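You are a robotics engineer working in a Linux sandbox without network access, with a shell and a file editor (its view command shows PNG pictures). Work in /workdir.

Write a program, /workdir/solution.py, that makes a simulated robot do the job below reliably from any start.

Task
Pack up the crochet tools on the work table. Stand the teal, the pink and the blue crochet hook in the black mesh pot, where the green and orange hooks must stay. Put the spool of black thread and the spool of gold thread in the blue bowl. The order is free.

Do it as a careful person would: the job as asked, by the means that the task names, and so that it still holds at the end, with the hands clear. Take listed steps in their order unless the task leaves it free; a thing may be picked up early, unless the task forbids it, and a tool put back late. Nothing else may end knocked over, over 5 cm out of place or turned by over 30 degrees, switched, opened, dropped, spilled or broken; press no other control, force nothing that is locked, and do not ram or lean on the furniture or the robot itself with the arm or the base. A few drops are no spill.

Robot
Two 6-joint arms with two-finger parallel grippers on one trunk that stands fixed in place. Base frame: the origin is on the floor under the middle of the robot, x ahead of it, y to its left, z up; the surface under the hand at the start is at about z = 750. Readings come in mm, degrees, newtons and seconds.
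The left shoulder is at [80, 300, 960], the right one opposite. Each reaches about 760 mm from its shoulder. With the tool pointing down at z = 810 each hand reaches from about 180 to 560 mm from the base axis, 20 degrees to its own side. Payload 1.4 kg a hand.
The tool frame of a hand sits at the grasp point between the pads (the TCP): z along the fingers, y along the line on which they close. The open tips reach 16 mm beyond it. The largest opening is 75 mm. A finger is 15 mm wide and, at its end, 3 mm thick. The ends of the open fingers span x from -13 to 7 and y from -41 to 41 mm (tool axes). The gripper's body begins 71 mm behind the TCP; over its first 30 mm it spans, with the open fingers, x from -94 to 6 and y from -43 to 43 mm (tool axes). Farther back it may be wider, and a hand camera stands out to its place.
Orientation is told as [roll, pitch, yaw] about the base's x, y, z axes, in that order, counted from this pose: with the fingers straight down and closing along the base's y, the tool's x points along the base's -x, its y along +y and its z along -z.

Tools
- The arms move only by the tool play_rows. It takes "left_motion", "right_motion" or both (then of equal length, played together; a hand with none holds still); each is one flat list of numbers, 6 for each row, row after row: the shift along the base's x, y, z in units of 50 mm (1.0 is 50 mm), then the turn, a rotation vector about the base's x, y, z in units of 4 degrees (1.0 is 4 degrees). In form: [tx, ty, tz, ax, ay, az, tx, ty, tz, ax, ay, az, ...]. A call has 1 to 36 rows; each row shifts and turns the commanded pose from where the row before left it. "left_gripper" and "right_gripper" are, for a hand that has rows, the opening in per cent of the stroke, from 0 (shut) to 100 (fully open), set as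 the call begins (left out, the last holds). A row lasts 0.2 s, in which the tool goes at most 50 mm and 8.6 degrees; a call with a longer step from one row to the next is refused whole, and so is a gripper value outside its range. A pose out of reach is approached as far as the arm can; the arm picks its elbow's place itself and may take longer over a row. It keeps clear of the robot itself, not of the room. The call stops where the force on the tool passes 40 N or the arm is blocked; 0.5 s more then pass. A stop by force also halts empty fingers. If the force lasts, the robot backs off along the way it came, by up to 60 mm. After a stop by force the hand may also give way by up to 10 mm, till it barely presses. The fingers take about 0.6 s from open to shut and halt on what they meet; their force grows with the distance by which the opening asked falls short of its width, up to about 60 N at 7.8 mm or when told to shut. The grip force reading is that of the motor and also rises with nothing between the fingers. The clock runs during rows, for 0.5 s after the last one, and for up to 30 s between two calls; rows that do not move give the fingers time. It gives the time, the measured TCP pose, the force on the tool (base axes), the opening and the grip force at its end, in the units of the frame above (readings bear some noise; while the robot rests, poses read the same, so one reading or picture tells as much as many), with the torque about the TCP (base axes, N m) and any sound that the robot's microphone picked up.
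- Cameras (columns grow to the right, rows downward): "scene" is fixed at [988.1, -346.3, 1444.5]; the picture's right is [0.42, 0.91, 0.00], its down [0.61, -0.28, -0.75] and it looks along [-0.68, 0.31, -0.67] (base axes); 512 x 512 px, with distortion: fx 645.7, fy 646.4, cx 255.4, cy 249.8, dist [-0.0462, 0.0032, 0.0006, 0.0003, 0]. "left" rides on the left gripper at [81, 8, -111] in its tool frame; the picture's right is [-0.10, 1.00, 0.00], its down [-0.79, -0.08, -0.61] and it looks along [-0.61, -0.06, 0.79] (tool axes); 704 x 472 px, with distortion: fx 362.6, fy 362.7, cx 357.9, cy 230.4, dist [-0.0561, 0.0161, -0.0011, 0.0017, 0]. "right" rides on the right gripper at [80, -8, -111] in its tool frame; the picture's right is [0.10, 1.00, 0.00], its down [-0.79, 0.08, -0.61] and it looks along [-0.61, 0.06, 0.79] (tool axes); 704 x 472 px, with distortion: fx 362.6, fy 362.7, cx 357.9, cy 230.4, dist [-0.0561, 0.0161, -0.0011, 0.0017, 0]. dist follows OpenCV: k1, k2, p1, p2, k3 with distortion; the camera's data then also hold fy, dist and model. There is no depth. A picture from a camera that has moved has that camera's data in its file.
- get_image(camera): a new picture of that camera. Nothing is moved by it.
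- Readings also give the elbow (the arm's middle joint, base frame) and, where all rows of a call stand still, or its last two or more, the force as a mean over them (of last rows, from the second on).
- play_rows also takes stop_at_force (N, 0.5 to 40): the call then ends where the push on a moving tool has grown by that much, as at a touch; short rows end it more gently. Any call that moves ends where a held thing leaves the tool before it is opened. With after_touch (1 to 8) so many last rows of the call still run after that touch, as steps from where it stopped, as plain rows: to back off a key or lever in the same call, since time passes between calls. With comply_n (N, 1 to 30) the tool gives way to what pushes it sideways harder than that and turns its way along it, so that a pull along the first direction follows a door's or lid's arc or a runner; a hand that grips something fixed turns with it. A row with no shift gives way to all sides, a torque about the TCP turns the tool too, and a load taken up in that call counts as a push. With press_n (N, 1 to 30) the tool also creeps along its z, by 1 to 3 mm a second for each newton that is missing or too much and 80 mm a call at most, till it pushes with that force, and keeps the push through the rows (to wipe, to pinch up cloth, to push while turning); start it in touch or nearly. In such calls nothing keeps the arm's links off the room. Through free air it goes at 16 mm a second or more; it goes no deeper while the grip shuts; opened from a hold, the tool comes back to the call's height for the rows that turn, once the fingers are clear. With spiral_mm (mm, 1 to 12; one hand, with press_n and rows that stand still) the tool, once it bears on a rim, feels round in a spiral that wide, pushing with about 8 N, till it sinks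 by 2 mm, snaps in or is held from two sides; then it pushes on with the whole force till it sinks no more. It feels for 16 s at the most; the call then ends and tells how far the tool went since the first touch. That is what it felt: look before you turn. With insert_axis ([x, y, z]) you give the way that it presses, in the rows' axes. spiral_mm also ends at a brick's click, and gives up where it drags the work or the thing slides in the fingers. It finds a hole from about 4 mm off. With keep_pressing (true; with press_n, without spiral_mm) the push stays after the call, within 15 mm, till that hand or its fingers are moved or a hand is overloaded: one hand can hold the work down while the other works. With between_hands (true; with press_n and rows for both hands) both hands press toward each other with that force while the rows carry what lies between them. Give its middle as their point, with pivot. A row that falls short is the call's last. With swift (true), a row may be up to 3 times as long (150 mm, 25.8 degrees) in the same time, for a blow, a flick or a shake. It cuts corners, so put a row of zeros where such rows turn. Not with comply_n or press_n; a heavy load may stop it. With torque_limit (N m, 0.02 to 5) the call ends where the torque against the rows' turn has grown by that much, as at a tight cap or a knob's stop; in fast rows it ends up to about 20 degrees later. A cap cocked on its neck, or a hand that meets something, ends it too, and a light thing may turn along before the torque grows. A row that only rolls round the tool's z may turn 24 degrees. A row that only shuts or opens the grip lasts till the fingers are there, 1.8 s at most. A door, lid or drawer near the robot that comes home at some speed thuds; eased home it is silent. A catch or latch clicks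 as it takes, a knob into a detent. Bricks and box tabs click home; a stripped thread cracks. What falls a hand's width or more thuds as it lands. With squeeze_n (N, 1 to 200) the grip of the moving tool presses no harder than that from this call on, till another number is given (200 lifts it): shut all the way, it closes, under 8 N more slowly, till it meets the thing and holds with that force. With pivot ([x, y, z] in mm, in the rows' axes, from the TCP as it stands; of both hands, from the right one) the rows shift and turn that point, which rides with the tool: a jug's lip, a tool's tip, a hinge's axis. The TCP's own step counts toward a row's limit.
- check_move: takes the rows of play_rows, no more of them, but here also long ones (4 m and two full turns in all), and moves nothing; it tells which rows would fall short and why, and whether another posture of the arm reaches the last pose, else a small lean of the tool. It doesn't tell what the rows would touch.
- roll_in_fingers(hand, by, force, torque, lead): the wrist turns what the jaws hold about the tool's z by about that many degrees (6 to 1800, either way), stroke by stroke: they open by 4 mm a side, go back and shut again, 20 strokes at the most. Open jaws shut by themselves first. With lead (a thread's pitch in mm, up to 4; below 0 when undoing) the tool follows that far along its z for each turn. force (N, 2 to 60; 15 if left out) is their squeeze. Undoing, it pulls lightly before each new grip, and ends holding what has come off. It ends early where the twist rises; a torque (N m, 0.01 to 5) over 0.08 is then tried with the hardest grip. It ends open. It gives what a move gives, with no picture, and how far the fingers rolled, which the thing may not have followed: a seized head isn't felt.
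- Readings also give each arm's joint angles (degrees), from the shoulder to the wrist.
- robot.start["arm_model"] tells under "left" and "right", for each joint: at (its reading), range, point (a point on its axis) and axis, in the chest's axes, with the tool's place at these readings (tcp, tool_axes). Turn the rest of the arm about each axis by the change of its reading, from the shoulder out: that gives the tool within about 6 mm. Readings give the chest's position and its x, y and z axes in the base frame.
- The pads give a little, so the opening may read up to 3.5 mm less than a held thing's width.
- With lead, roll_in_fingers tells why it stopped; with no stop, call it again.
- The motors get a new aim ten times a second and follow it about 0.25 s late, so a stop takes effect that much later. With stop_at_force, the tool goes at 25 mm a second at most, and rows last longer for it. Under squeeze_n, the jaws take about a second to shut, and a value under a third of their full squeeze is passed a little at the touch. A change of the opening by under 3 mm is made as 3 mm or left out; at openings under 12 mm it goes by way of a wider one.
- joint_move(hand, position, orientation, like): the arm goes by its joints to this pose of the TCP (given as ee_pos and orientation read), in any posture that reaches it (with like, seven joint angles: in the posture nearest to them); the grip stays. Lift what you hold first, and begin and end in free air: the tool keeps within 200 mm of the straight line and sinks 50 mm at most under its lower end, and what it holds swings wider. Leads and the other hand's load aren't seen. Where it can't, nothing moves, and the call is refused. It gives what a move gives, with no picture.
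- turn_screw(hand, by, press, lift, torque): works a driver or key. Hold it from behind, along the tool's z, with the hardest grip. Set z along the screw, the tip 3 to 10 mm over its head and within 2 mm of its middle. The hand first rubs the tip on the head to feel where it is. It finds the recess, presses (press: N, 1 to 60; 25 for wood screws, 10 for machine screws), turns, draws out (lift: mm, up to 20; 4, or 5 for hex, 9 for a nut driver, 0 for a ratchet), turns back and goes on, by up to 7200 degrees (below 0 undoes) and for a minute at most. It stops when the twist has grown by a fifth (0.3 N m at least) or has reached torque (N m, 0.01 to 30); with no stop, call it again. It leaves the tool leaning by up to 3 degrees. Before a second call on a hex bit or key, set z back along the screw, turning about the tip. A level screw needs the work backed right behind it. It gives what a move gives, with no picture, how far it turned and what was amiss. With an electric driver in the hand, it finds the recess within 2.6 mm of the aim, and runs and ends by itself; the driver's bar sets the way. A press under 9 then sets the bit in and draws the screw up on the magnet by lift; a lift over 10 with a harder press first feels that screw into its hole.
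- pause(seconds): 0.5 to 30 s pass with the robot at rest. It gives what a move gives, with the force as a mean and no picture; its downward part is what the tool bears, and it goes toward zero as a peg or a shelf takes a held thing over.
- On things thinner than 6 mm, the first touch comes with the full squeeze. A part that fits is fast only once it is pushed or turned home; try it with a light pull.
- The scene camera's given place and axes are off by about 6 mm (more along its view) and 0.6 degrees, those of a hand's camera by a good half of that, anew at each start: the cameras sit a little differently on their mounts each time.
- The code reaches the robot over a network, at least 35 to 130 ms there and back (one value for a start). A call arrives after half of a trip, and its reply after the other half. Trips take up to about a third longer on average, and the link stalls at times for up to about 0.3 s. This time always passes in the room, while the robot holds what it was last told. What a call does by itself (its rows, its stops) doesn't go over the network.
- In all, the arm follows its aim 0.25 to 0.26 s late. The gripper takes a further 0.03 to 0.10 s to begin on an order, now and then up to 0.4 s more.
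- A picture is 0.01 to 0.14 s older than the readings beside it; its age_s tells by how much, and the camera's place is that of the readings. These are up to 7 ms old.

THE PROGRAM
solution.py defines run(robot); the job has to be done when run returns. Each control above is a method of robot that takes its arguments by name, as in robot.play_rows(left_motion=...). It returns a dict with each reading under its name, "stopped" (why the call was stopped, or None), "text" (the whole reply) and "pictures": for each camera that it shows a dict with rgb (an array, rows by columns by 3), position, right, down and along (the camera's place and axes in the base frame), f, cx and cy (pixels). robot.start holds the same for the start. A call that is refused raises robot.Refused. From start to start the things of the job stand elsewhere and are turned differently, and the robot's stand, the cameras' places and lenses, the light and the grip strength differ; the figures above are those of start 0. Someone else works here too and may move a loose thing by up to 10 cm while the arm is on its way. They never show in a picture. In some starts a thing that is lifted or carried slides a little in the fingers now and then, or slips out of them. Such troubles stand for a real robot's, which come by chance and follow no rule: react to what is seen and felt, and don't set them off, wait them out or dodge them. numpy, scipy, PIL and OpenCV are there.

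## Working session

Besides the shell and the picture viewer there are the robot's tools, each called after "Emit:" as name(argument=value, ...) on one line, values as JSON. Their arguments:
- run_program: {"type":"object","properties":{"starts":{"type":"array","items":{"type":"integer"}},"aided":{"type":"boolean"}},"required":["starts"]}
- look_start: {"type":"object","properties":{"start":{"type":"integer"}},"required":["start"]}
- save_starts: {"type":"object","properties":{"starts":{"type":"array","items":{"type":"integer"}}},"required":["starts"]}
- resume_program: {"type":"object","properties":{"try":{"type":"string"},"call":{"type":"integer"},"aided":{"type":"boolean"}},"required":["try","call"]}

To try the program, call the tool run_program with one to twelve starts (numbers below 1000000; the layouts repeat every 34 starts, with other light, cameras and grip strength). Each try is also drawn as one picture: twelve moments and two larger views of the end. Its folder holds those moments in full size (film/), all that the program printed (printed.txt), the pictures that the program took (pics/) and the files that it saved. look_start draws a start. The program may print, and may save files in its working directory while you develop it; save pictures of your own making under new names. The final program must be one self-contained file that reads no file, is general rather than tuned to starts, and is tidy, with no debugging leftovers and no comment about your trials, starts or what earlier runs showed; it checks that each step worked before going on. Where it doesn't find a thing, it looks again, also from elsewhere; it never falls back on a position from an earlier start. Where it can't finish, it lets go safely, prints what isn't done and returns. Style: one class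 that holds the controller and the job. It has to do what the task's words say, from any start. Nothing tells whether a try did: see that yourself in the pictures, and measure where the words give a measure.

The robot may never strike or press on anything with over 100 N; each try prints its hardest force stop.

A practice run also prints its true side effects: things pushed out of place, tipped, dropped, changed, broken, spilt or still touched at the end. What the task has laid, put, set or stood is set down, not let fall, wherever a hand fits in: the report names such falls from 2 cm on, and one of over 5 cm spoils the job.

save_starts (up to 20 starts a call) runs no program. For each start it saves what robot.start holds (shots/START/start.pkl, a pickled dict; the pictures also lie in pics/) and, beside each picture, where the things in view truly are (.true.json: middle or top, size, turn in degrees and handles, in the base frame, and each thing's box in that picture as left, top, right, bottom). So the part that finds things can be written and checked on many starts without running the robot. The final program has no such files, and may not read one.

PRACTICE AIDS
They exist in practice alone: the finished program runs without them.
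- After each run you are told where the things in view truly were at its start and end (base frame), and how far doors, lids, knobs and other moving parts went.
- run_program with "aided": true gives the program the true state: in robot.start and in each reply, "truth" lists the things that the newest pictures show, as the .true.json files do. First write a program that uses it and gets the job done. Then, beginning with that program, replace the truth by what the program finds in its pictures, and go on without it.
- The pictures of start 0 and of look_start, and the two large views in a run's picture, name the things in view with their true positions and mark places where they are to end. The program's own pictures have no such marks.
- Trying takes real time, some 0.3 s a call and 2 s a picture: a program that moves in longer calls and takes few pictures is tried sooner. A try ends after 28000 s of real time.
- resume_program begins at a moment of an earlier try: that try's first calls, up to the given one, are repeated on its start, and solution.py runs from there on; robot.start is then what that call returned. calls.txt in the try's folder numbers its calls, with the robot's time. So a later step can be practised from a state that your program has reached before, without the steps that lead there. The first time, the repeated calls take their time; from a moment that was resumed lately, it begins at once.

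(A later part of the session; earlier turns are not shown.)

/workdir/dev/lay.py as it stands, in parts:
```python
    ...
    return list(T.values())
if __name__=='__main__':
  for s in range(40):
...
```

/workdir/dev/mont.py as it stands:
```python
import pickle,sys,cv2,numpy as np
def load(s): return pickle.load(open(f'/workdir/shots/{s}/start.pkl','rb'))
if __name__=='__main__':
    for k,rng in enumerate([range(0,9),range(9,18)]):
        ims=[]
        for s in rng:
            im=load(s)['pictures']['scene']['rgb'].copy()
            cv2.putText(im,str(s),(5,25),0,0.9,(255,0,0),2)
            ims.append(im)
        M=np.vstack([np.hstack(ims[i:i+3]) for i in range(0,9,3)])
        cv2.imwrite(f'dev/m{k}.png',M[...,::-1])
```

Emit:
run_program(starts=[0], aided=true)

```text
start 0: the program ran to its end; ended at 5 s after 12 calls; force stops 0; side effects: none; picture: runs/003_start0/film.png
truly, at the start (base frame, mm): crochet hook middle [460.0, 104.0, 752.0], turned 97.0 degrees; hook pot middle [570.0, -270.0, 799.0], turned 0.0 degrees; crochet hook middle [386.0, -252.0, 752.0], turned -90.0 degrees; crochet hook middle [371.0, -84.0, 753.0], turned -85.0 degrees; thread spool middle [674.0, -76.0, 778.0], turned 114.0 degrees; sorting bowl middle [473.0, -145.0, 773.0], turned 93.0 degrees; thread spool middle [510.0, 39.0, 778.0], turned 123.0 degrees; crochet hook middle [561.0, -260.0, 817.0], turned 95.0 degrees; crochet hook middle [577.0, -259.0, 817.0], turned 96.0 degrees; yarn end middle [642.0, -262.0, 751.0]; banded yarn skein middle [612.0, -145.0, 774.0]; fringed eye patch middle [646.0, 229.0, 752.0], its own corners [[531.0, 176.0, 752.0], [728.0, 124.0, 752.0], [765.0, 266.0, 752.0], [573.0, 341.0, 752.0]], 100% lying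 open; part-used yarn skein middle [686.0, -178.0, 769.0]; wool needle middle [515.0, -10.0, 751.0], turned 158.0 degrees; yarn skein middle [603.0, -41.0, 770.0]; yarn tangle middle [710.0, -112.0, 762.0]
truly, at the end (base frame, mm): crochet hook middle [460.0, 104.0, 752.0], turned 97.0 degrees; hook pot middle [570.0, -270.0, 799.0], turned 0.0 degrees; crochet hook middle [386.0, -252.0, 752.0], turned -90.0 degrees; crochet hook middle [371.0, -84.0, 753.0], turned -85.0 degrees; thread spool middle [674.0, -76.0, 778.0], turned 114.0 degrees; sorting bowl middle [473.0, -145.0, 773.0], turned 93.0 degrees; thread spool middle [510.0, 39.0, 778.0], turned 123.0 degrees; crochet hook middle [561.0, -260.0, 817.0], turned 95.0 degrees; crochet hook middle [577.0, -259.0, 817.0], turned 96.0 degrees; banded yarn skein middle [612.0, -145.0, 774.0]; yarn end middle [642.0, -262.0, 751.0]; fringed eye patch middle [646.0, 229.0, 752.0], its own corners [[531.0, 176.0, 752.0], [728.0, 124.0, 752.0], [765.0, 266.0, 752.0], [573.0, 341.0, 752.0]], 100% lying open; part-used yarn skein middle [686.0, -178.0, 769.0]; wool needle middle [515.0, -10.0, 751.0], turned 158.0 degrees; yarn skein middle [603.0, -41.0, 770.0]; sewing needle middle [747.0, -115.0, 842.0], turned -140.0 degrees
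: 75.1
right_grip_force: 0.0
right_joint angles: [0.3, 25.3, 0.0, 68.8, 86.3, 90.3, -0.3]
right_elbow: [192.9, -298.9, 1199.0]
chest position: [0.0, -0.1, 960.1]
chest axes: [[1.0, 0.0, 0.0], [0.0, 1.0, 0.0], [0.0, 0.0, 1.0]]
## img {'stopped': None, 'taken': '', 'pictures': ['scene']}
taken
## img {'stopped': None, 'taken': '', 'pictures': ['left']}
taken
## img {'stopped': None, 'taken': '', 'pictures': ['right']}
taken
refused it found no way there; nothing moved
## img {'stopped': None, 'taken': '', 'pictures': ['left']}
taken
## img {'stopped': None, 'taken': '', 'pictures': ['scene']}
taken
## close {'stopped': None, 'clock': 5.1, 'left_ee_pos': [397.0, 303.0, 1003.1], 'left_orientation': [0.3, -0.1, 0.0], 'left_wrist_force': [-2.1, -0.3, -0.5], 'left_mean force': [-1.78, 0.15, -1.59], 'left_torque': [0.05, -0.03, 0.06], 'left_gripper_width': 75.1, 'left_grip_force': 0.0, 'left_joint angles': [-0.3, 25.2, 0.0, 68.4, 86.4, 90.3, -0.3], 'left_elbow': [191.9, 301.1, 1198.9], 'right_ee_pos': [395.2, -299.3, 1003.3], 'right_orientation': [-0.3, 0.4, 0.6], 'right_wrist_force': [-4.1, 0.1, -2.8], 'right_mean force': [-3.65, -0.01, -2.76], 'right_torque': [-0.04, 0.01, 0.01], 'right_gripper_width': 0.0, 'right_grip_force': 46.0, 'right_joint angles': [0.3, 25.3, 0.0, 68.2, 86.9, 90.3, -0.3], 'right_elbow': [192.9, -298.9, 1199.0], "right joints allow a turn about the tool's z of": [120.0, -120.0], 'chest position': [0.0, -0.1, 960.1], 'chest axes': [[1.0, 0.0, 0.0], [0.0, 1.0, 0.0], [0.0, 0.0, 1.0]], 'pictures': []}
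clock: 5.1
left_ee_pos: [397.0, 303.0, 1003.1]
left_orientation: [0.3, -0.1, 0.0]
left_wrist_force: [-2.1, -0.3, -0.5]
left_mean force: [-1.78, 0.15, -1.59]
left_torque: [0.05, -0.03, 0.06]
left_gripper_width: 75.1
left_grip_force: 0.0
left_joint angles: [-0.3, 25.2, 0.0, 68.4, 86.4, 90.3, -0.3]
left_elbow: [191.9, 301.1, 1198.9]
right_ee_pos: [395.2, -299.3, 1003.3]
right_orientation: [-0.3, 0.4, 0.6]
right_wrist_force: [-4.1, 0.1, -2.8]
right_mean force: [-3.65, -0.01, -2.76]
right_torque: [-0.04, 0.01, 0.01]
right_gripper_width: 0.0
right_grip_force: 46.0
right_joint angles: [0.3, 25.3, 0.0, 68.2, 86.9, 90.3, -0.3]
right_elbow: [192.9, -298.9, 1199.0]
right joints allow a turn about the tool's z of: [120.0, -120.0]
chest position: [0.0, -0.1, 960.1]
chest axes: [[1.0, 0.0, 0.0], [0.0, 1.0, 0.0], [0.0, 0.0, 1.0]]
## img {'stopped': None, 'taken': '', 'pictures': ['left']}
taken
## img {'stopped': None, 'taken': '', 'pictures': ['right']}
taken
```

```bash
cd /workdir && ls -R runs/003_start0 && cat runs/003_start0/calls.txt && grep '^##\|^\[' runs/003_start0/printed.txt | cut -c1-1500
```

```text
runs/003_start0:
calls.txt
film
film.png
log.pkl
pics
printed.txt
solution.py

runs/003_start0/film:
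00_0s.png
01_0s.png
02_3s.png
03_3s.png
04_3s.png
05_3s.png
06_3s.png
07_3s.png
08_3s.png
09_3s.png
10_5s.png
11_5s.png

runs/003_start0/pics:
000_left.json
000_left.png
000_right.json
000_right.png
000_scene.json
000_scene.png
004_scene.json
004_scene.png
005_left.json
005_left.png
006_right.json
006_right.png
008_left.json
008_left.png
009_scene.json
009_scene.png
011_left.json
011_left.png
012_right.json
012_right.png
1 0.1 s check_move
2 1.3 s play_rows
3 2.8 s pause
4 2.9 s get_image
5 3.0 s get_image
6 3.1 s get_image
7 3.2 s get_image
8 3.3 s get_image
9 5.1 s play_rows
10 5.2 s get_image
11 5.2 s get_image
['Refused', 'start']
## check {'stopped': None, 'right hand would fall short': 'row 2 (row 2: joint 4 at its end (1 is at the shoulder); short by 357.0 mm and 0.0 degrees; no clear posture reaches the last pose from here)', 'pictures': []}
## up {'stopped': None, 'clock': 1.3, 'left_ee_pos': [397.0, 303.8, 1002.7], 'left_orientation': [0.3, 0.0, 0.1], 'left_wrist_force': [-6.7, -1.0, -3.3], 'left_torque': [0.04, -0.05, 0.04], 'left_gripper_width': 75.1, 'left_grip_force': 0.1, 'left_joint angles': [-0.5, 25.2, 0.0, 68.4, 86.4, 90.3, -0.3], 'left_elbow': [192.9, 300.9, 1199.0], 'right_ee_pos': [395.5, -299.0, 1000.7], 'right_orientation': [-0.3, 0.5, 0.6], 'right_wrist_force': [-1.6, -0.2, -2.7], 'right_torque': [-0.01, -0.03, -0.02], 'right_gripper_width': 75.1, 'right_grip_force': 0.1, 'right_joint angles': [0.3, 25.3, 0.0, 68.9, 86.3, 90.3, -0.3], 'right_elbow': [192.9, -298.9, 1199.0], "left joints allow a turn about the tool's z of": [120.0, -120.0], "right joints allow a turn about the tool's z of": [120.0, -120.0], 'chest position': [0.0, -0.1, 960.1], 'chest axes': [[1.0, 0.0, 0.0], [0.0, 1.0, 0.0], [0.0, 0.0, 1.0]], 'pictures': []}
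## pause {'stopped': None, 'clock': 2.8, 'left_ee_pos': [397.0, 303.0, 1003.1], 'left_orientation': [0.3, -0.1, 0.0], 'left_wrist_force': [-1.6, 0.6, -2.6], 'left_mean force': [-1.46, 0.2, -1.5], 'left_torque': [-0.02, -0.02, -0.02], 'left_gripper_width': 75.1, 'left_grip_force': 0.0, 'left_joint angles': [-0.3, 25.2, 0.0, 68.4, 86.3, 90.3, -0.3], 'left_elbow': [191.9, 301.1, 1198.9], 'right_ee_pos': [395.7, -299.2, 1000.9], 'right_orientation': [-0.3, 0.4, 0.6], 'right_wrist_force': [-2.0, 0.3, -2.3], 'right_mean force': [-2.42, 0.07, -2.27], 'right_torque': [-0.03, -0.04, -0.02], 'right_gripper_width': 75.1, 'right_grip_force': 0.0, 'right_joint angles': [0.3, 25.3, 0.0, 68.8, 86.3, 90.3, -0.3], 'right_elbow': [192.9, -298.9, 1199.0], 'chest position': [0.0, -0.1, 960.1], 'chest axes': [[1.0, 0.0, 0.0], [0.0, 1.0, 0.0], [0.0, 0.0, 1.0]], 'pictures': []}
## img {'stopped': None, 'taken': '', 'pictures': ['scene']}
## img {'stopped': None, 'taken': '', 'pictures': ['left']}
## img {'stopped': None, 'taken': '', 'pictures': ['right']}
## img {'stopped': None, 'taken': '', 'pictures': ['left']}
## img {'stopped': None, 'taken': '', 'pictures': ['scene']}
## close {'stopped': None, 'clock': 5.1, 'left_ee_pos': [397.0, 303.0, 1003.1], 'left_orientation': [0.3, -0.1, 0.0], 'left_wrist_force': [-2.1, -0.3, -0.5], 'left_mean force': [-1.78, 0.15, -1.59], 'left_torque': [0.05, -0.03, 0.06], 'left_gripper_width': 75.1, 'left_grip_force': 0.0, 'left_joint angles': [-0.3, 25.2, 0.0, 68.4, 86.4, 90.3, -0.3], 'left_elbow': [191.9, 301.1, 1198.9], 'right_ee_pos': [395.2, -299.3, 1003.3], 'right_orientation': [-0.3, 0.4, 0.6], 'right_wrist_force': [-4.1, 0.1, -2.8], 'right_mean force': [-3.65, -0.01, -2.76], 'right_torque': [-0.04, 0.01, 0.01], 'right_gripper_width': 0.0, 'right_grip_force':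 46.0, 'right_joint angles': [0.3, 25.3, 0.0, 68.2, 86.9, 90.3, -0.3], 'right_elbow': [192.9, -298.9, 1199.0], "right joints allow a turn about the tool's z of": [120.0, -120.0], 'chest position': [0.0, -0.1, 960.1], 'chest axes': [[1.0, 0.0, 0.0], [0.0, 1.0, 0.0], [0.0, 0.0, 1.0]], 'pictures': []}
## img {'stopped': None, 'taken': '', 'pictures': ['left']}
## img {'stopped': None, 'taken': '', 'pictures': ['right']}
```

View /workdir/runs/003_start0/film.png

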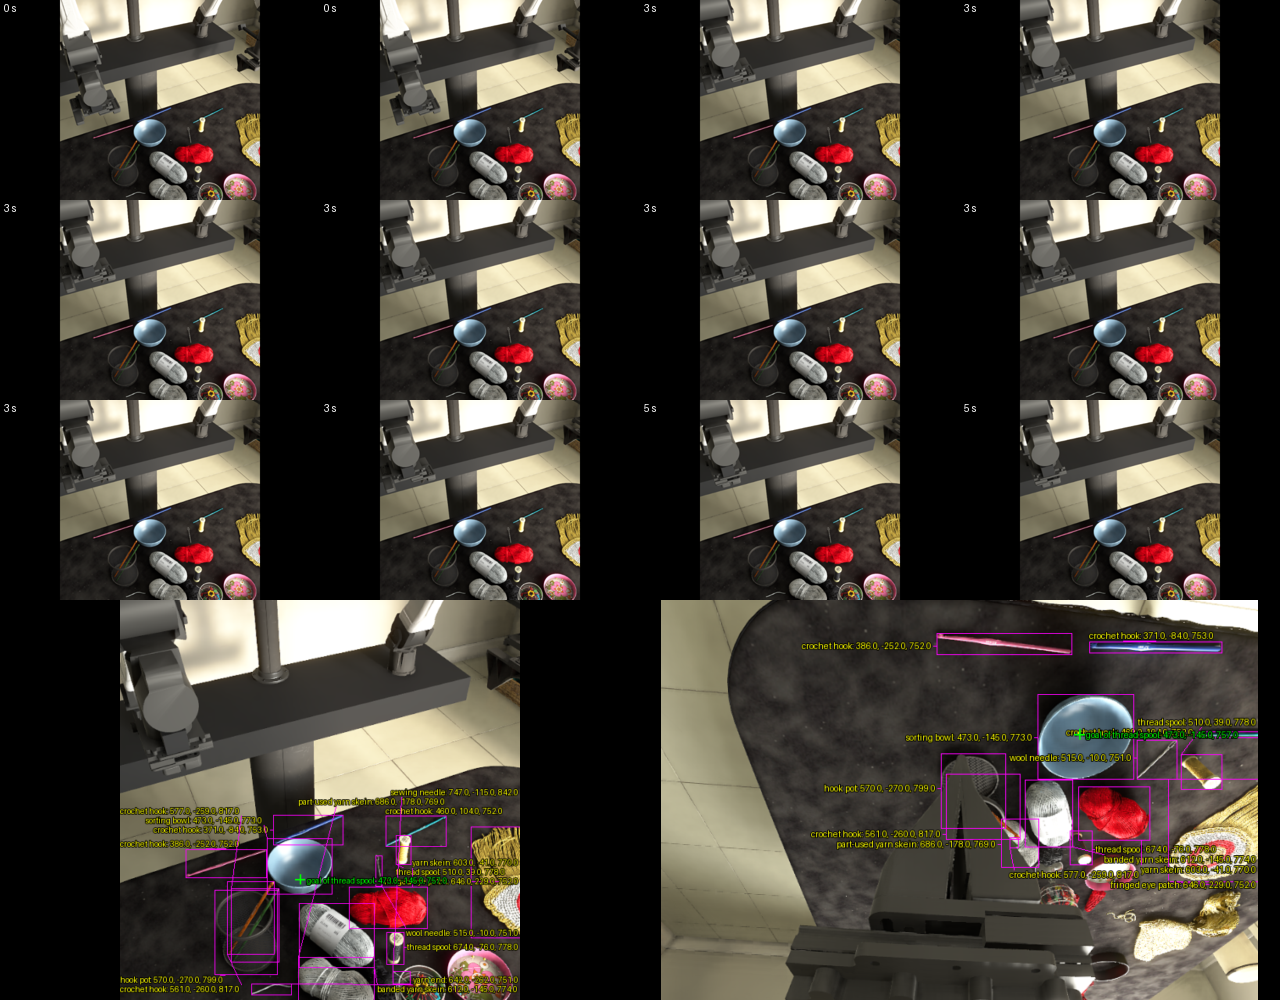

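```bash
cd /workdir && cat > dev/kin.py <<'E'
import numpy as np
from scipy.spatial.transform import Rotation as Rot
R0=np.diag([-1.,1,-1])
def rot(o): return Rot.from_euler('xyz',o,degrees=True).as_matrix()@R0
def eul(R): return Rot.from_matrix(R@R0).as_euler('xyz',degrees=True)
def Rx(a): c,s=np.cos(np.radians(a)),np.sin(np.radians(a)); return np.array([[1,0,0],[0,c,-s],[0,s,c]])
def Ry(a): c,s=np.cos(np.radians(a)),np.sin(np.radians(a)); return np.array([[c,0,s],[0,1,0],[-s,0,c]])
def Rz(a): c,s=np.cos(np.radians(a)),np.sin(np.radians(a)); return np.array([[c,-s,0],[s,c,0],[0,0,1]])
SIDE={'left':1,'right':-1}
L1,L2,L3,BEND=264.0,252.25,74.0,13.76
TOOL=np.array([44.0,0,166.3])
LO=np.array([-148,-88,2,-88,2,-118.]);HI=np.array([173,118,175,88,178,118.])
def fk(hand,q,full=False):
    s=SIDE[hand]
    A=Rz(-s*q[0]); p=np.array([60,300*s,960.])+A@[20,0,0]; P=[p]
    p=p+A@Ry(q[1])@[0,0,L1]; P.append(p)
    p=p+A@Ry(q[1]+q[2]-BEND)@[0,0,L2]; P.append(p)
    B=A@Ry(q[1]+q[2]+q[3]); p=p+B@[0,0,L3]; P.append(p)
    R=B@Rx(-s*(q[4]-90))@Rz(-s*q[5])
    p=p+R@TOOL
    return (p,R,P) if full else (p,R)
def ik(hand,p,R):
    s=SIDE[hand]
    W=p-R@TOOL-[60,300*s,960.]
    az=np.degrees(np.arctan2(W[1],W[0])); M=Rz(-az)@R
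    a=np.degrees(np.arctan2(M[0,2],M[2,2]))%360; b=np.degrees(-np.arcsin(np.clip(M[1,2],-1,1))); c=np.degrees(np.arctan2(M[1,0],M[1,1]))
    r=np.hypot(W[0],W[1])-20-L3*np.sin(np.radians(a)); h=W[2]-L3*np.cos(np.radians(a))
    d=np.hypot(r,h); slack=L1+L2-d
    e=np.degrees(np.arccos(np.clip((d*d-L1*L1-L2*L2)/(2*L1*L2),-1,1)))
    q2=np.degrees(np.arctan2(r,h)-np.arctan2(L2*np.sin(np.radians(e)),L1+L2*np.cos(np.radians(e))))
    q=np.array([-s*az,q2,e+BEND,a-q2-e-BEND,90-s*b,-s*c])
    return q,slack,min((q-LO).min(),(HI-q).min())
def q6(r,hand): q=r[hand+'_joint angles']; return np.array([q[0],q[1],q[3],q[4],q[5],q[6]])
def pose(yaw,pitch,roll=0):
    """fingers down, leaned forward by pitch toward heading yaw, then rolled about the fingers"""
    return Rz(yaw)@Ry(-pitch)@R0@Rz(roll)
E
cat > /tmp/t.py <<'E'
import sys; sys.path.insert(0,'/workdir/dev')
from kin import *
from mont import load
for s in [0,3,8,20]:
    st=load(s)
    for h in ['left','right']:
        q=np.array(st['arm_model'][h]['at'])[[0,1,3,4,5,6]]
        p,R=fk(h,q); print(s,h,(p-st[h+'_ee_pos']).round(1),(eul(R)-st[h+'_orientation']).round(2),(ik(h,p,R)[0]-q).round(3), st[h+'_orientation'])
        c=st['pictures'][h]; Rm=rot(st[h+'_orientation']); print('    cam',(Rm.T@(c['position']-st[h+'_ee_pos'])).round(1),(Rm.T@c['along']).round(3),(Rm.T@c['right']).round(3),c['f'],c['cx'],c['cy'])
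E
python3 /tmp/t.py
```

```text
0 left [ 0.1  0.  -0.2] [-0.03 -0.06  0.  ] [-0.  0. -0.  0.  0. -0.] [0.3, -0.1, 0.0]
    cam [  80.4    8.  -111.2] [-0.61 -0.06  0.79] [-0.096  0.995  0.001] 362.6 357.9 230.4
0 right [0.2 0.1 0. ] [ 0.02  0.03 -0.04] [-0. -0.  0. -0.  0. -0.] [-0.3, 0.0, 0.6]
    cam [  80.3   -7.9 -111.8] [-0.609  0.06   0.791] [0.098 0.995 0.   ] 362.6 357.9 230.4
3 left [-0.1 -0.   0.1] [-0.02  0.01  0.01] [ 0. -0.  0. -0.  0.  0.] [-0.4, 0.6, -0.1]
    cam [  80.7    8.  -111.7] [-0.609 -0.062  0.79 ] [-0.098  0.995  0.002] 362.6 357.9 230.4
3 right [-0.   0.   0.1] [-0.03  0.01 -0.03] [ 0.  0. -0. -0.  0.  0.] [0.3, 0.0, 0.1]
    cam [  80.8   -7.2 -111.8] [-0.609  0.057  0.791] [0.096 0.995 0.002] 362.6 357.9 230.4
8 left [-0.1  0.2  0. ] [-0.01 -0.01  0.02] [0. 0. 0. 0. 0. 0.] [0.4, -0.3, -0.6]
    cam [  80.5    8.3 -111.3] [-0.611 -0.061  0.789] [-0.098  0.995  0.001] 362.6 357.9 230.4
8 right [-0.1 -0.   0.1] [-0.02  0.04 -0.01] [ 0. -0.  0.  0.  0.  0.] [0.4, -0.1, 0.5]
    cam [  80.3   -7.7 -111.8] [-0.611  0.057  0.79 ] [0.097 0.995 0.002] 362.6 357.9 230.4
20 left [-0.  -0.1 -0. ] [ 0.02  0.05 -0.05] [ 0. -0.  0. -0.  0.  0.] [-0.5, 0.2, -0.1]
    cam [  80.6    7.7 -111.4] [-0.609 -0.059  0.791] [-0.096  0.995  0.   ] 362.6 357.9 230.4
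20 right [-0.2 -0.2 -0. ] [-0.02  0.01 -0.02] [ 0.  0.  0. -0.  0.  0.] [-0.3, 0.0, 0.5]
    cam [  81.1   -7.8 -112. ] [-0.609  0.06   0.791] [0.099 0.995 0.001] 362.6 357.9 230.4
```

```bash
cd /workdir && cat > dev/mover.py <<'E'
import pickle
class M:
    def __init__(s,robot):
        s.r=robot; s.last=robot.start; s.log=[]
        s.cmd={h:(np.array(s.last[h+'_ee_pos'],float),rot(s.last[h+'_orientation'])) for h in SIDE}
    def rows(s,h,path):
        p,R=s.cmd[h]; out=[]
        for p2,R2 in path:
            out+=list((p2-p)/50)+list(Rot.from_matrix(R2@R.T).as_rotvec(degrees=True)/4); p,R=p2,R2
        s.cmd[h]=(p,R); return [float(v) for v in out]
    def play(s,h,path,**kw):
        for i in range(0,len(path),36):
            s.last=s.r.play_rows(**{h+'_motion':s.rows(h,path[i:i+36])},**kw)
            if s.last['stopped']: print('STOP',s.last['stopped']); break
        p,R=s.cmd[h]
        e=np.array(s.last[h+'_ee_pos'])-p; er=Rot.from_matrix(rot(s.last[h+'_orientation'])@R.T).as_rotvec(degrees=True)
        print(h,'t',s.last['clock'],'cmd',p.round(1),'err',e.round(1),er.round(1),'q',q6(s.last,h),'dq',(q6(s.last,h)-ik(h,p,R)[0]).round(1),'F',s.last[h+'_wrist_force'],'w',s.last[h+'_gripper_width'],s.last[h+'_grip_force'])
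        return s.last
    def line(s,h,p2,R2=None,step=30,hold=0,**kw):
        p,R=s.cmd[h]; p2=np.array(p2,float); R2=R if R2 is None else R2
        rv=Rot.from_matrix(R2@R.T).as_rotvec()
        n=int(max(1,np.ceil(np.linalg.norm(p2-p)/step),np.ceil(np.degrees(np.linalg.norm(rv))/7)))
        return s.play(h,[(p+(p2-p)*t,Rot.from_rotvec(rv*t).as_matrix()@R) for t in np.arange(1,n+1)/n]+[(p2,R2)]*hold,**kw)
    def joint(s,h,p2,R2,hold=0,**kw):
        q0=ik(h,*s.cmd[h])[0]; q1,sl,m=ik(h,np.array(p2,float),R2)
        if sl<0 or m<0: print('UNREACHABLE',p2,q1.round(),sl); return None
        for n in range(1,200):
            path=[fk(h,q0+(q1-q0)*t) for t in np.arange(0,n+1)/n]
            if all(np.linalg.norm(a[0]-b[0])<40 and Rot.from_matrix(a[1]@b[1].T).magnitude()<np.radians(7.5) for a,b in zip(path,path[1:])): break
        print('   minz',min(p[0][2] for p in path).round())
        return s.play(h,path[1:]+path[-1:]*hold,**kw)
    def grip(s,h,g,n=4,**kw): return s.play(h,[s.cmd[h]]*n,**{h+'_gripper':g},**kw)
    def pic(s,c,tag=''):
        r=s.r.get_image(camera=c); s.log.append(dict(tag=tag,cam=c,pic=r['pictures'][c],truth=r.get('truth'),state={k:v for k,v in s.last.items() if k not in('pictures','text')})); return r
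    def save(s): pickle.dump(s.log,open('log.pkl','wb'))
E
cat > dev/e1.py <<'E'
def run(robot):
    m=M(robot)
    m.line('left',[400,300,980]); m.line('right',[400,-300,980])
    m.joint('right',[430,-70,900],pose(0,0))
    m.joint('left',[400,130,1030],pose(-75,45))
    m.pic('left','side_open'); m.pic('scene'); m.pic('right')
    m.grip('right',0); m.pic('left','side_shut'); m.pic('right','shut')
    m.joint('left',[400,110,1070],pose(-75,55))
    m.pic('left','side_shut2')
    m.joint('right',[430,-60,900],pose(-70,0))
    m.pic('left','back_shut')
    m.grip('right',30); m.pic('left','back_30'); m.pic('right','30')
    m.grip('right',100); m.pic('left','back_open')
    m.joint('right',[430,-60,900],pose(100,0))
    m.pic('left','front_open')
    m.grip('right',30); m.pic('left','front_30')
    m.save()
E
cat dev/kin.py dev/mover.py dev/e1.py > solution.py
cat > /tmp/t.py <<'E'
import sys; sys.path.insert(0,'/workdir/dev')
from kin import *
for h,p,R in [('right',[430,-70,900],pose(0,0)),('left',[400,130,1030],pose(-75,45)),('left',[400,110,1070],pose(-75,55)),('right',[430,-60,900],pose(-70,0)),('right',[430,-60,900],pose(100,0))]:
    q,sl,m=ik(h,np.array(p,float),R); print(q.round(),sl,m, np.array(p)+R@[81,0,-111], [x.round() for x in fk(h,q,True)[2]])
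E
python3 /tmp/t.py
```

```text
[29. 50. 52. 78. 90. 29.] 28.13102829270821 9.53879534154052 [ 349.  -70. 1011.] [array([  77., -290.,  960.]), array([ 254., -192., 1131.]), array([ 474.,  -70., 1140.]), array([ 474.,  -70., 1066.])]
[ 15.   5.  93.  55.  52. -51.] 119.72453418145432 33.49134586336637 [ 364.86156124  261.13843876 1051.21320344] [array([ 79., 295., 960.]), array([ 103.,  288., 1223.]), array([ 346.,  222., 1245.]), array([ 378.,  214., 1179.])]
[ 15.   2.  93.  49.  45. -45.] 118.4952574756552 38.562784514720356 [ 364.44199841  242.70426854 1067.31566885] [array([ 79., 295., 960.]), array([  89.,  292., 1224.]), array([ 330.,  228., 1262.]), array([ 371.,  217., 1201.])]
[27. 38. 72. 70. 90. 97.] 65.35863792153413 18.069437567123416 [ 402.29636839   16.11510228 1011.        ] [array([  78., -291.,  960.]), array([ 222., -216., 1168.]), array([ 445., -101., 1140.]), array([ 445., -101., 1066.])]
[ 38.  45.  60.  75.  90. -62.] 40.76071048715863 12.955148323760156 [ 444.06550239 -139.76942799 1011.        ] [array([  76., -288.,  960.]), array([ 224., -172., 1146.]), array([ 422.,  -17., 1140.]), array([ 422.,  -17., 1066.])]
```

Emit:
run_program(starts=[7], aided=true)

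```text
start 7: the program ran to its end; ended at 25 s after 23 calls; force stops 0; side effects: none; picture: runs/004_start7/film.png
truly, at the start (base frame, mm): crochet hook middle [570.0, 74.0, 752.0], turned 90.0 degrees; hook pot middle [670.0, -270.0, 799.0], turned 0.0 degrees; crochet hook middle [477.0, -165.0, 752.0], turned -100.0 degrees; crochet hook middle [522.0, 128.0, 753.0], turned 95.0 degrees; thread spool middle [762.0, -30.0, 778.0], turned 138.0 degrees; sorting bowl middle [563.0, -109.0, 773.0], turned -1.0 degrees; thread spool middle [678.0, 24.0, 778.0], turned 88.0 degrees; crochet hook middle [661.0, -260.0, 817.0], turned 95.0 degrees; crochet hook middle [677.0, -259.0, 817.0], turned 96.0 degrees; banded yarn skein middle [712.0, -145.0, 774.0]; yarn end middle [742.0, -262.0, 751.0]; fringed eye patch middle [746.0, 229.0, 752.0], its own corners [[631.0, 176.0, 752.0], [828.0, 124.0, 752.0], [865.0, 266.0, 752.0], [673.0, 341.0, 752.0]], 100% lying open; wool needle middle [615.0, -10.0, 751.0], turned 158.0 degrees; yarn skein middle [703.0, -41.0, 770.0]; part-used yarn skein middle [786.0, -178.0, 769.0]
truly, at the end (base frame, mm): crochet hook middle [570.0, 74.0, 752.0], turned 90.0 degrees; hook pot middle [670.0, -270.0, 799.0], turned 0.0 degrees; crochet hook middle [477.0, -165.0, 752.0], turned -100.0 degrees; crochet hook middle [522.0, 128.0, 753.0], turned 95.0 degrees; thread spool middle [762.0, -30.0, 778.0], turned 138.0 degrees; sorting bowl middle [563.0, -109.0, 773.0], turned -1.0 degrees; thread spool middle [678.0, 24.0, 778.0], turned 88.0 degrees; wool needle middle [615.0, -10.0, 751.0], turned 158.0 degrees; yarn skein middle [703.0, -41.0, 770.0]; crochet hook middle [661.0, -260.0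, 817.0], turned 95.0 degrees; banded yarn skein middle [712.0, -145.0, 774.0]; crochet hook middle [677.0, -259.0, 817.0], turned 96.0 degrees; part-used yarn skein middle [786.0, -178.0, 769.0]; yarn end middle [742.0, -262.0, 751.0]; yarn tangle middle [810.0, -112.0, 762.0]; sewing needle middle [847.0, -115.0, 842.0], turned -140.0 degrees
left t 1.4 cmd [400. 300. 980.] err [-0.1  0.4 -5.5] [0.  0.7 0. ] q [ 0.1 25.8 74.2 80.7 90.4 -0.3] dq [-0.1  0.5  0.6 -0.4  0.  -0. ] F [4.0, 0.1, 0.4] w 75.0 0.2
right t 2.8 cmd [ 400. -300.  980.] err [-1.4 -0.9 -5.9] [-0.   0.8 -0.1] q [ 0.1 25.6 74.5 80.6 90.4 -0.5] dq [-0.1  0.3  0.9 -0.5  0.1 -0.1] F [-2.3, 0.7, -2.4] w 75.0 0.1
   minz 900.0
right t 4.8 cmd [430. -70. 900.] err [ 2.4 -0.4  6.7] [ 0.2 -0.4  0.4] q [28.9 49.9 50.  79.6 90.  28.5] dq [-0.2  0.1 -1.8  1.1  0.  -0.6] F [-3.4, -1.7, 0.1] w 75.0 0.0
   minz 980.0
left t 7.8 cmd [ 400.  130. 1030.] err [ 3.1  2.1 -2.6] [0.4 0.4 0.8] q [ 15.    6.   93.1  54.4  52.9 -50.1] dq [-0.2  0.7 -0.3 -0.1  0.6  0.4] F [6.4, -0.7, 3.3] w 75.0 0.0
right t 10.1 cmd [430. -70. 900.] err [ 2.6 -0.2  6.5] [ 0.1 -0.3  0.2] q [28.9 50.3 49.3 80.1 90.  28.7] dq [-0.2  0.5 -2.5  1.6  0.  -0.4] F [-5.6, -3.3, -1.6] w 0.0 42.8
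   minz 1030.0
left t 11.3 cmd [ 400.  110. 1070.] err [-0.1  2.4 -6.8] [1.  0.8 0.1] q [ 14.8   2.7  93.1  50.2  45.4 -45.6] dq [-0.1  0.6  0.1  0.8  0.6 -0.7] F [-2.9, 0.5, -3.5] w 75.0 0.0
   minz 900.0
right t 14.0 cmd [430. -60. 900.] err [-2.   1.2 -4.3] [-0.4  0.7  0.3] q [27.5 38.8 71.7 70.3 90.  97.3] dq [ 0.2  0.8 -0.4  0.4  0.   0. ] F [8.3, 4.0, -0.3] w 0.0 43.4
right t 16.1 cmd [430. -60. 900.] err [-2.5  1.6 -4.8] [-0.4  0.8  0.4] q [27.6 38.9 71.7 70.4 90.  97.2] dq [ 0.3  0.9 -0.4  0.5  0.  -0.1] F [0.7, -0.8, -0.1] w 22.0 0.1
right t 18.1 cmd [430. -60. 900.] err [-2.4  1.4 -4.8] [-0.4  0.8  0.4] q [27.6 38.9 71.7 70.4 90.  97.2] dq [ 0.3  0.9 -0.4  0.5  0.  -0.1] F [0.5, -0.7, 0.3] w 74.5 0.1
   minz 900.0
right t 23.4 cmd [430. -60. 900.] err [-1.9 -2.4  3. ] [ 0.3 -0.4 -0.7] q [ 37.9  44.1  61.1  74.4  90.  -61.4] dq [-0.1 -1.2  1.5 -0.6  0.   0.6] F [-2.9, -3.4, -1.5] w 74.5 0.1
right t 25.3 cmd [430. -60. 900.] err [-0.6 -1.3  3.9] [ 0.3 -0.4 -0.6] q [ 37.9  44.4  60.2  74.9  90.  -61.5] dq [-0.1 -0.9  0.6 -0.1  0.   0.5] F [-3.5, -2.6, -0.2] w 22.8 0.1
```

```bash
cd /workdir && cat > dev/sheet.py <<'E'
import sys,pickle,cv2,numpy as np
def sheet(ims,tags,out,cols=2,scale=1.0):
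    H=max(i.shape[0] for i in ims);W=max(i.shape[1] for i in ims)
    T=[]
    for im,t in zip(ims,tags):
        c=np.zeros((H,W,3),np.uint8); c[:im.shape[0],:im.shape[1]]=im
        if scale!=1: c=cv2.resize(c,None,fx=scale,fy=scale,interpolation=cv2.INTER_AREA if scale<1 else cv2.INTER_CUBIC)
        cv2.putText(c,str(t),(4,16),0,0.55,(255,255,0),2); T.append(c)
    while len(T)%cols: T.append(T[0]*0)
    cv2.imwrite(out,np.vstack([np.hstack(T[i:i+cols]) for i in range(0,len(T),cols)])[...,::-1])
if __name__=='__main__':
    L=pickle.load(open(sys.argv[1]+'/log.pkl','rb'))
    idx=eval(sys.argv[2]) if len(sys.argv)>2 else range(len(L))
    sheet([L[i]['pic']['rgb'] for i in idx],[f"{i} {L[i]['cam']} {L[i]['tag']}" for i in idx],'/workdir/dev/o.png',int(sys.argv[3]) if len(sys.argv)>3 else 2,float(sys.argv[4]) if len(sys.argv)>4 else 1)
E
python3 dev/sheet.py runs/004_start7 "[0,3,5,7,10,11]"
```

```text
(no output)
```

View /workdir/dev/o.png

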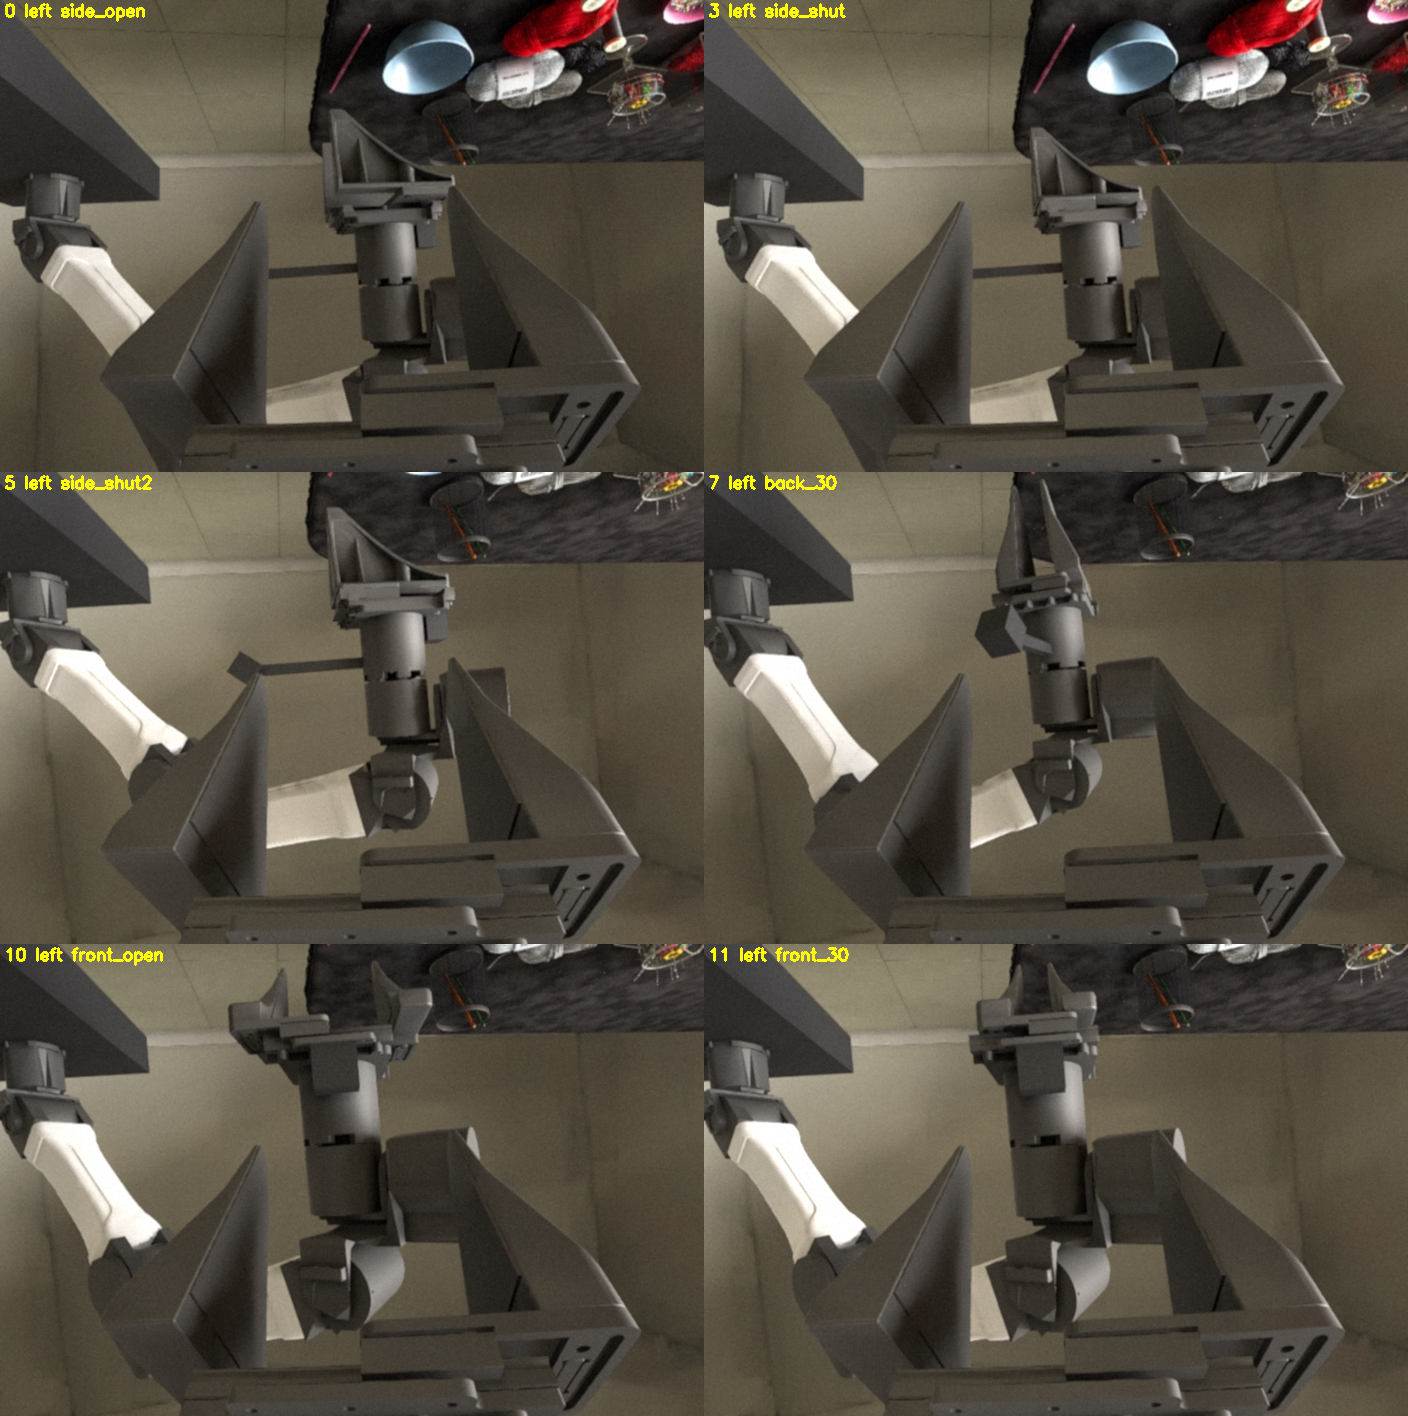

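```bash
cd /workdir && cat > dev/cam.py <<'E'
import numpy as np,cv2
class Cam:
    def __init__(s,p):
        s.rgb=p['rgb']; s.C=np.array(p['position'],float)
        R=np.array([p['right'],p['down'],p['along']],float).T
        u,_,v=np.linalg.svd(R); s.R=u@v
        s.K=np.array([[p['f'],0,p['cx']],[0,p.get('fy',p['f']),p['cy']],[0,0,1.]]); s.d=np.array(p.get('dist',[0]*5),float)
    def proj(s,P):
        P=np.asarray(P,float); c=(P-s.C)@s.R
        x,y=c[...,0]/c[...,2],c[...,1]/c[...,2]; r2=x*x+y*y; k1,k2,p1,p2,k3=s.d
        g=1+k1*r2+k2*r2*r2+k3*r2**3
        return np.stack([s.K[0,0]*(x*g+2*p1*x*y+p2*(r2+2*x*x))+s.K[0,2],s.K[1,1]*(y*g+p1*(r2+2*y*y)+2*p2*x*y)+s.K[1,2]],-1)
    def ray(s,uv):
        uv=np.asarray(uv,float); n=cv2.undistortPoints(uv.reshape(-1,1,2),s.K,s.d).reshape(-1,2)
        d=np.c_[n,np.ones(len(n))]@s.R.T
        return (d/np.linalg.norm(d,axis=1,keepdims=True)).reshape(uv.shape[:-1]+(3,))
    def plane(s,uv,z):
        d=s.ray(uv); return s.C+d*((z-s.C[2])/d[...,2])[...,None]
E
cat > /tmp/t.py <<'E'
import sys,pickle; sys.path.insert(0,'/workdir/dev')
from kin import *; from cam import *
L=pickle.load(open('/workdir/runs/004_start7/log.pkl','rb'))
e=L[5]; c=Cam(e['pic']); p=np.array(e['state']['right_ee_pos']); R=rot(e['state']['right_orientation'])
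S=4
xs=np.arange(130,-140,-1/S); zs=np.arange(-260,50,1/S)
X,Z=np.meshgrid(xs,zs)
uv=c.proj(p+np.stack([X,X*0,Z],-1)@R.T).astype(np.float32)
im=cv2.remap((255*(c.rgb/255.)**0.6).astype(np.uint8),uv[...,0],uv[...,1],cv2.INTER_CUBIC)
for x in range(-120,130,20):
    u=int((130-x)*S); cv2.line(im,(u,0),(u,2000),(0,255,0) if x else (255,0,0),1); cv2.putText(im,str(x),(u,12),0,.4,(255,255,0))
for z in range(-240,50,20):
    v=int((z+260)*S); cv2.line(im,(0,v),(2000,v),(0,255,0) if z else (255,0,0),1); cv2.putText(im,str(z),(0,v),0,.4,(255,255,0))
cv2.imwrite('/workdir/dev/o.png',im[...,::-1])
E
python3 /tmp/t.py
```

```text
(no output)
```

View /workdir/dev/o.png

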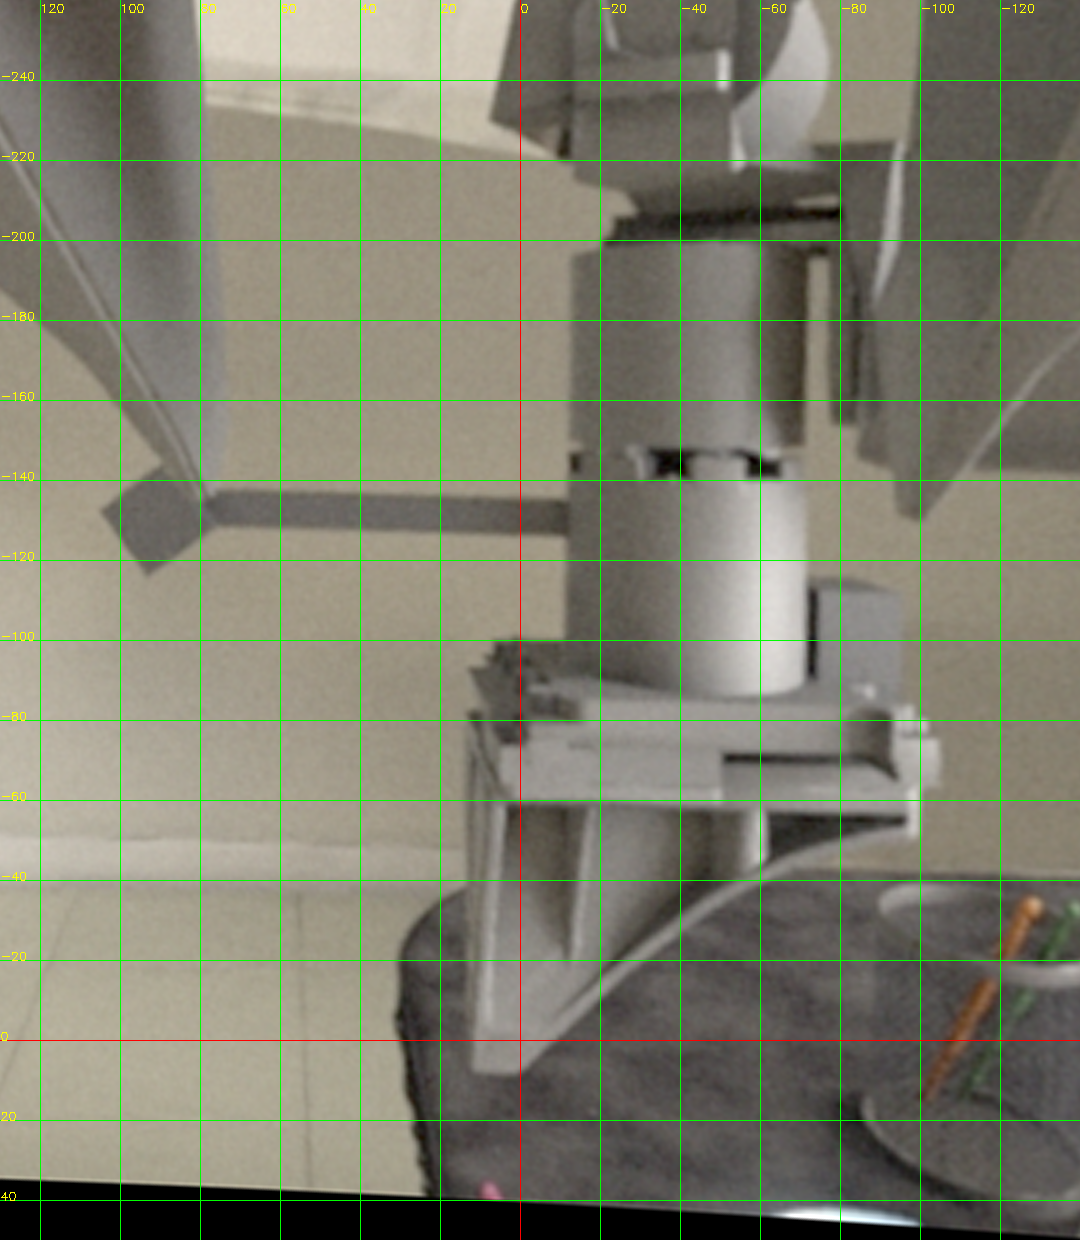

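```bash
cd /workdir && cat > /tmp/gen.py <<'E'
import sys; sys.path.insert(0,'/workdir/dev')
from kin import *
rng=np.random.default_rng(1)
out={}
for h in SIDE:
    s=SIDE[h]; P=[]
    while len(P)<14:
        tgt=np.array([rng.uniform(500,640),rng.uniform(-60,80) if s>0 else rng.uniform(-180,0),750])
        p=np.array([rng.uniform(330,620),s*rng.uniform(20,300),rng.uniform(900,1000)])
        if s<0 and p[0]>480 and p[1]<-70: p[2]=max(p[2],950)
        yaw=rng.uniform(-110,110); pitch=rng.uniform(-30,40); side=rng.uniform(-25,25)
        R=Rz(yaw)@Rx(side)@Ry(-pitch)@R0
        q,sl,m=ik(h,p,R)
        if sl<8 or m<6: continue
        C=p+R@[81,0,-111]; d=R.T@(tgt-C); d/=np.linalg.norm(d)
        if d@[-0.45,0,0.893]<np.cos(np.radians(14)): continue
        P.append((q,p,yaw,pitch,side))
    P.sort(key=lambda a:a[0][5])
    for a in P: print(h,a[0].round(),a[1].round(),np.round(a[2:]))
    out[h]=[[round(float(v),1) for v in a[0]] for a in P]
open('/workdir/dev/e2.py','w').write('Q='+repr(out)+'''
def run(robot):
    m=M(robot)
    m.line('left',[400,300,980]); m.line('right',[400,-300,980])
    m.pic('scene')
    for h in SIDE:
        m.pic(h,'home')
        for q in Q[h]:
            m.joint(h,*fk(h,np.array(q)),hold=2)
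            m.pic(h)
        m.joint(h,[400,300*SIDE[h],980],pose(0,0),hold=2); m.pic(h,'home')
    m.save()
''')
E
python3 /tmp/gen.py; cat dev/kin.py dev/mover.py dev/e2.py > solution.py
```

```text
left [ -5.  20.  92.  51.  52. -99.] [501. 269. 950.] [-93.  35.  23.]
left [ -5.  10. 117.  26.  56. -80.] [461. 279. 907.] [-76.  38.  21.]
left [ 15.  25.  79.  61.  79. -79.] [488. 195. 958.] [-94.  14.  13.]
left [ 10.  41.  65.  55.  60. -77.] [559. 161. 923.] [-89.  34.  13.]
left [  5.  19. 103.  33.  56. -75.] [488. 204. 911.] [-82.  38.  16.]
left [ 26.  30.  81.  48. 102. -58.] [509. 163. 937.] [-81.   2.  24.]
left [ 30.  17.  91.  59. 109. -52.] [426. 190. 973.] [-81.  -7.  22.]
left [ -1.  -2. 118.  50.  67. -36.] [343. 263. 933.] [-40.  26.  -9.]
left [ 19.  15.  99.  41. 100. -36.] [459. 224. 943.] [-49.  16.  22.]
left [ 12.  23.  87.  55.  60. -18.] [427. 150. 948.] [-39.  25. -22.]
left [ 43.  29.  73.  72. 113.  -8.] [389.  93. 975.] [-48.   4.  24.]
left [27. 16. 92. 61. 93. 13.] [370. 139. 953.] [-14.  12.  -0.]
left [37. 23. 87. 63. 97. 48.] [349.  67. 928.] [11.  9. -0.]
left [ 36.  30.  83.  57. 105. 104.] [429.  31. 913.] [ 67.  12. -14.]
right [ 19.  31.  75.  58.  97. -87.] [ 522. -211.  950.] [106.  -6. -16.]
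right [ 33.  23.  83.  62. 108. -69.] [ 449. -153.  978.] [102. -13. -18.]
right [  3.  16.  87.  56.  73. -60.] [ 471. -271.  979.] [ 63.  24. -10.]
right [  3.  -4. 109.  51.  83. -42.] [ 381. -290.  985.] [ 45.  23. -11.]
right [ 16.   1. 106.  58.  80. -20.] [ 341. -207.  966.] [38. 17.  4.]
right [21. 26. 68. 68. 93. -1.] [ 454. -157.  995.] [21. 18. -3.]
right [ 10.   4. 115.  34.  82.   0.] [ 399. -217.  920.] [13. 26.  8.]
right [ 26.  28.  78.  49. 100.   3.] [ 486. -126.  950.] [18. 26. -7.]
right [ 39.  34.  67.  65. 121.  16.] [442. -89. 965.] [ 14.  24. -24.]
right [ 44.  37.  74.  61. 118.  34.] [404. -48. 903.] [  5.  23. -18.]
right [ 39.   2. 114.  30. 112.  38.] [381. -91. 953.] [-4. 39.  6.]
right [ 28.  32.  80.  62. 107.  40.] [ 425. -128.  904.] [-14.  16.  -9.]
right [ 11.   9. 114.  43.  67.  62.] [ 368. -138.  930.] [-51. -14.  24.]
right [20. 32. 68. 72. 81. 64.] [439. -97. 968.] [-44.  -4.  11.]
```

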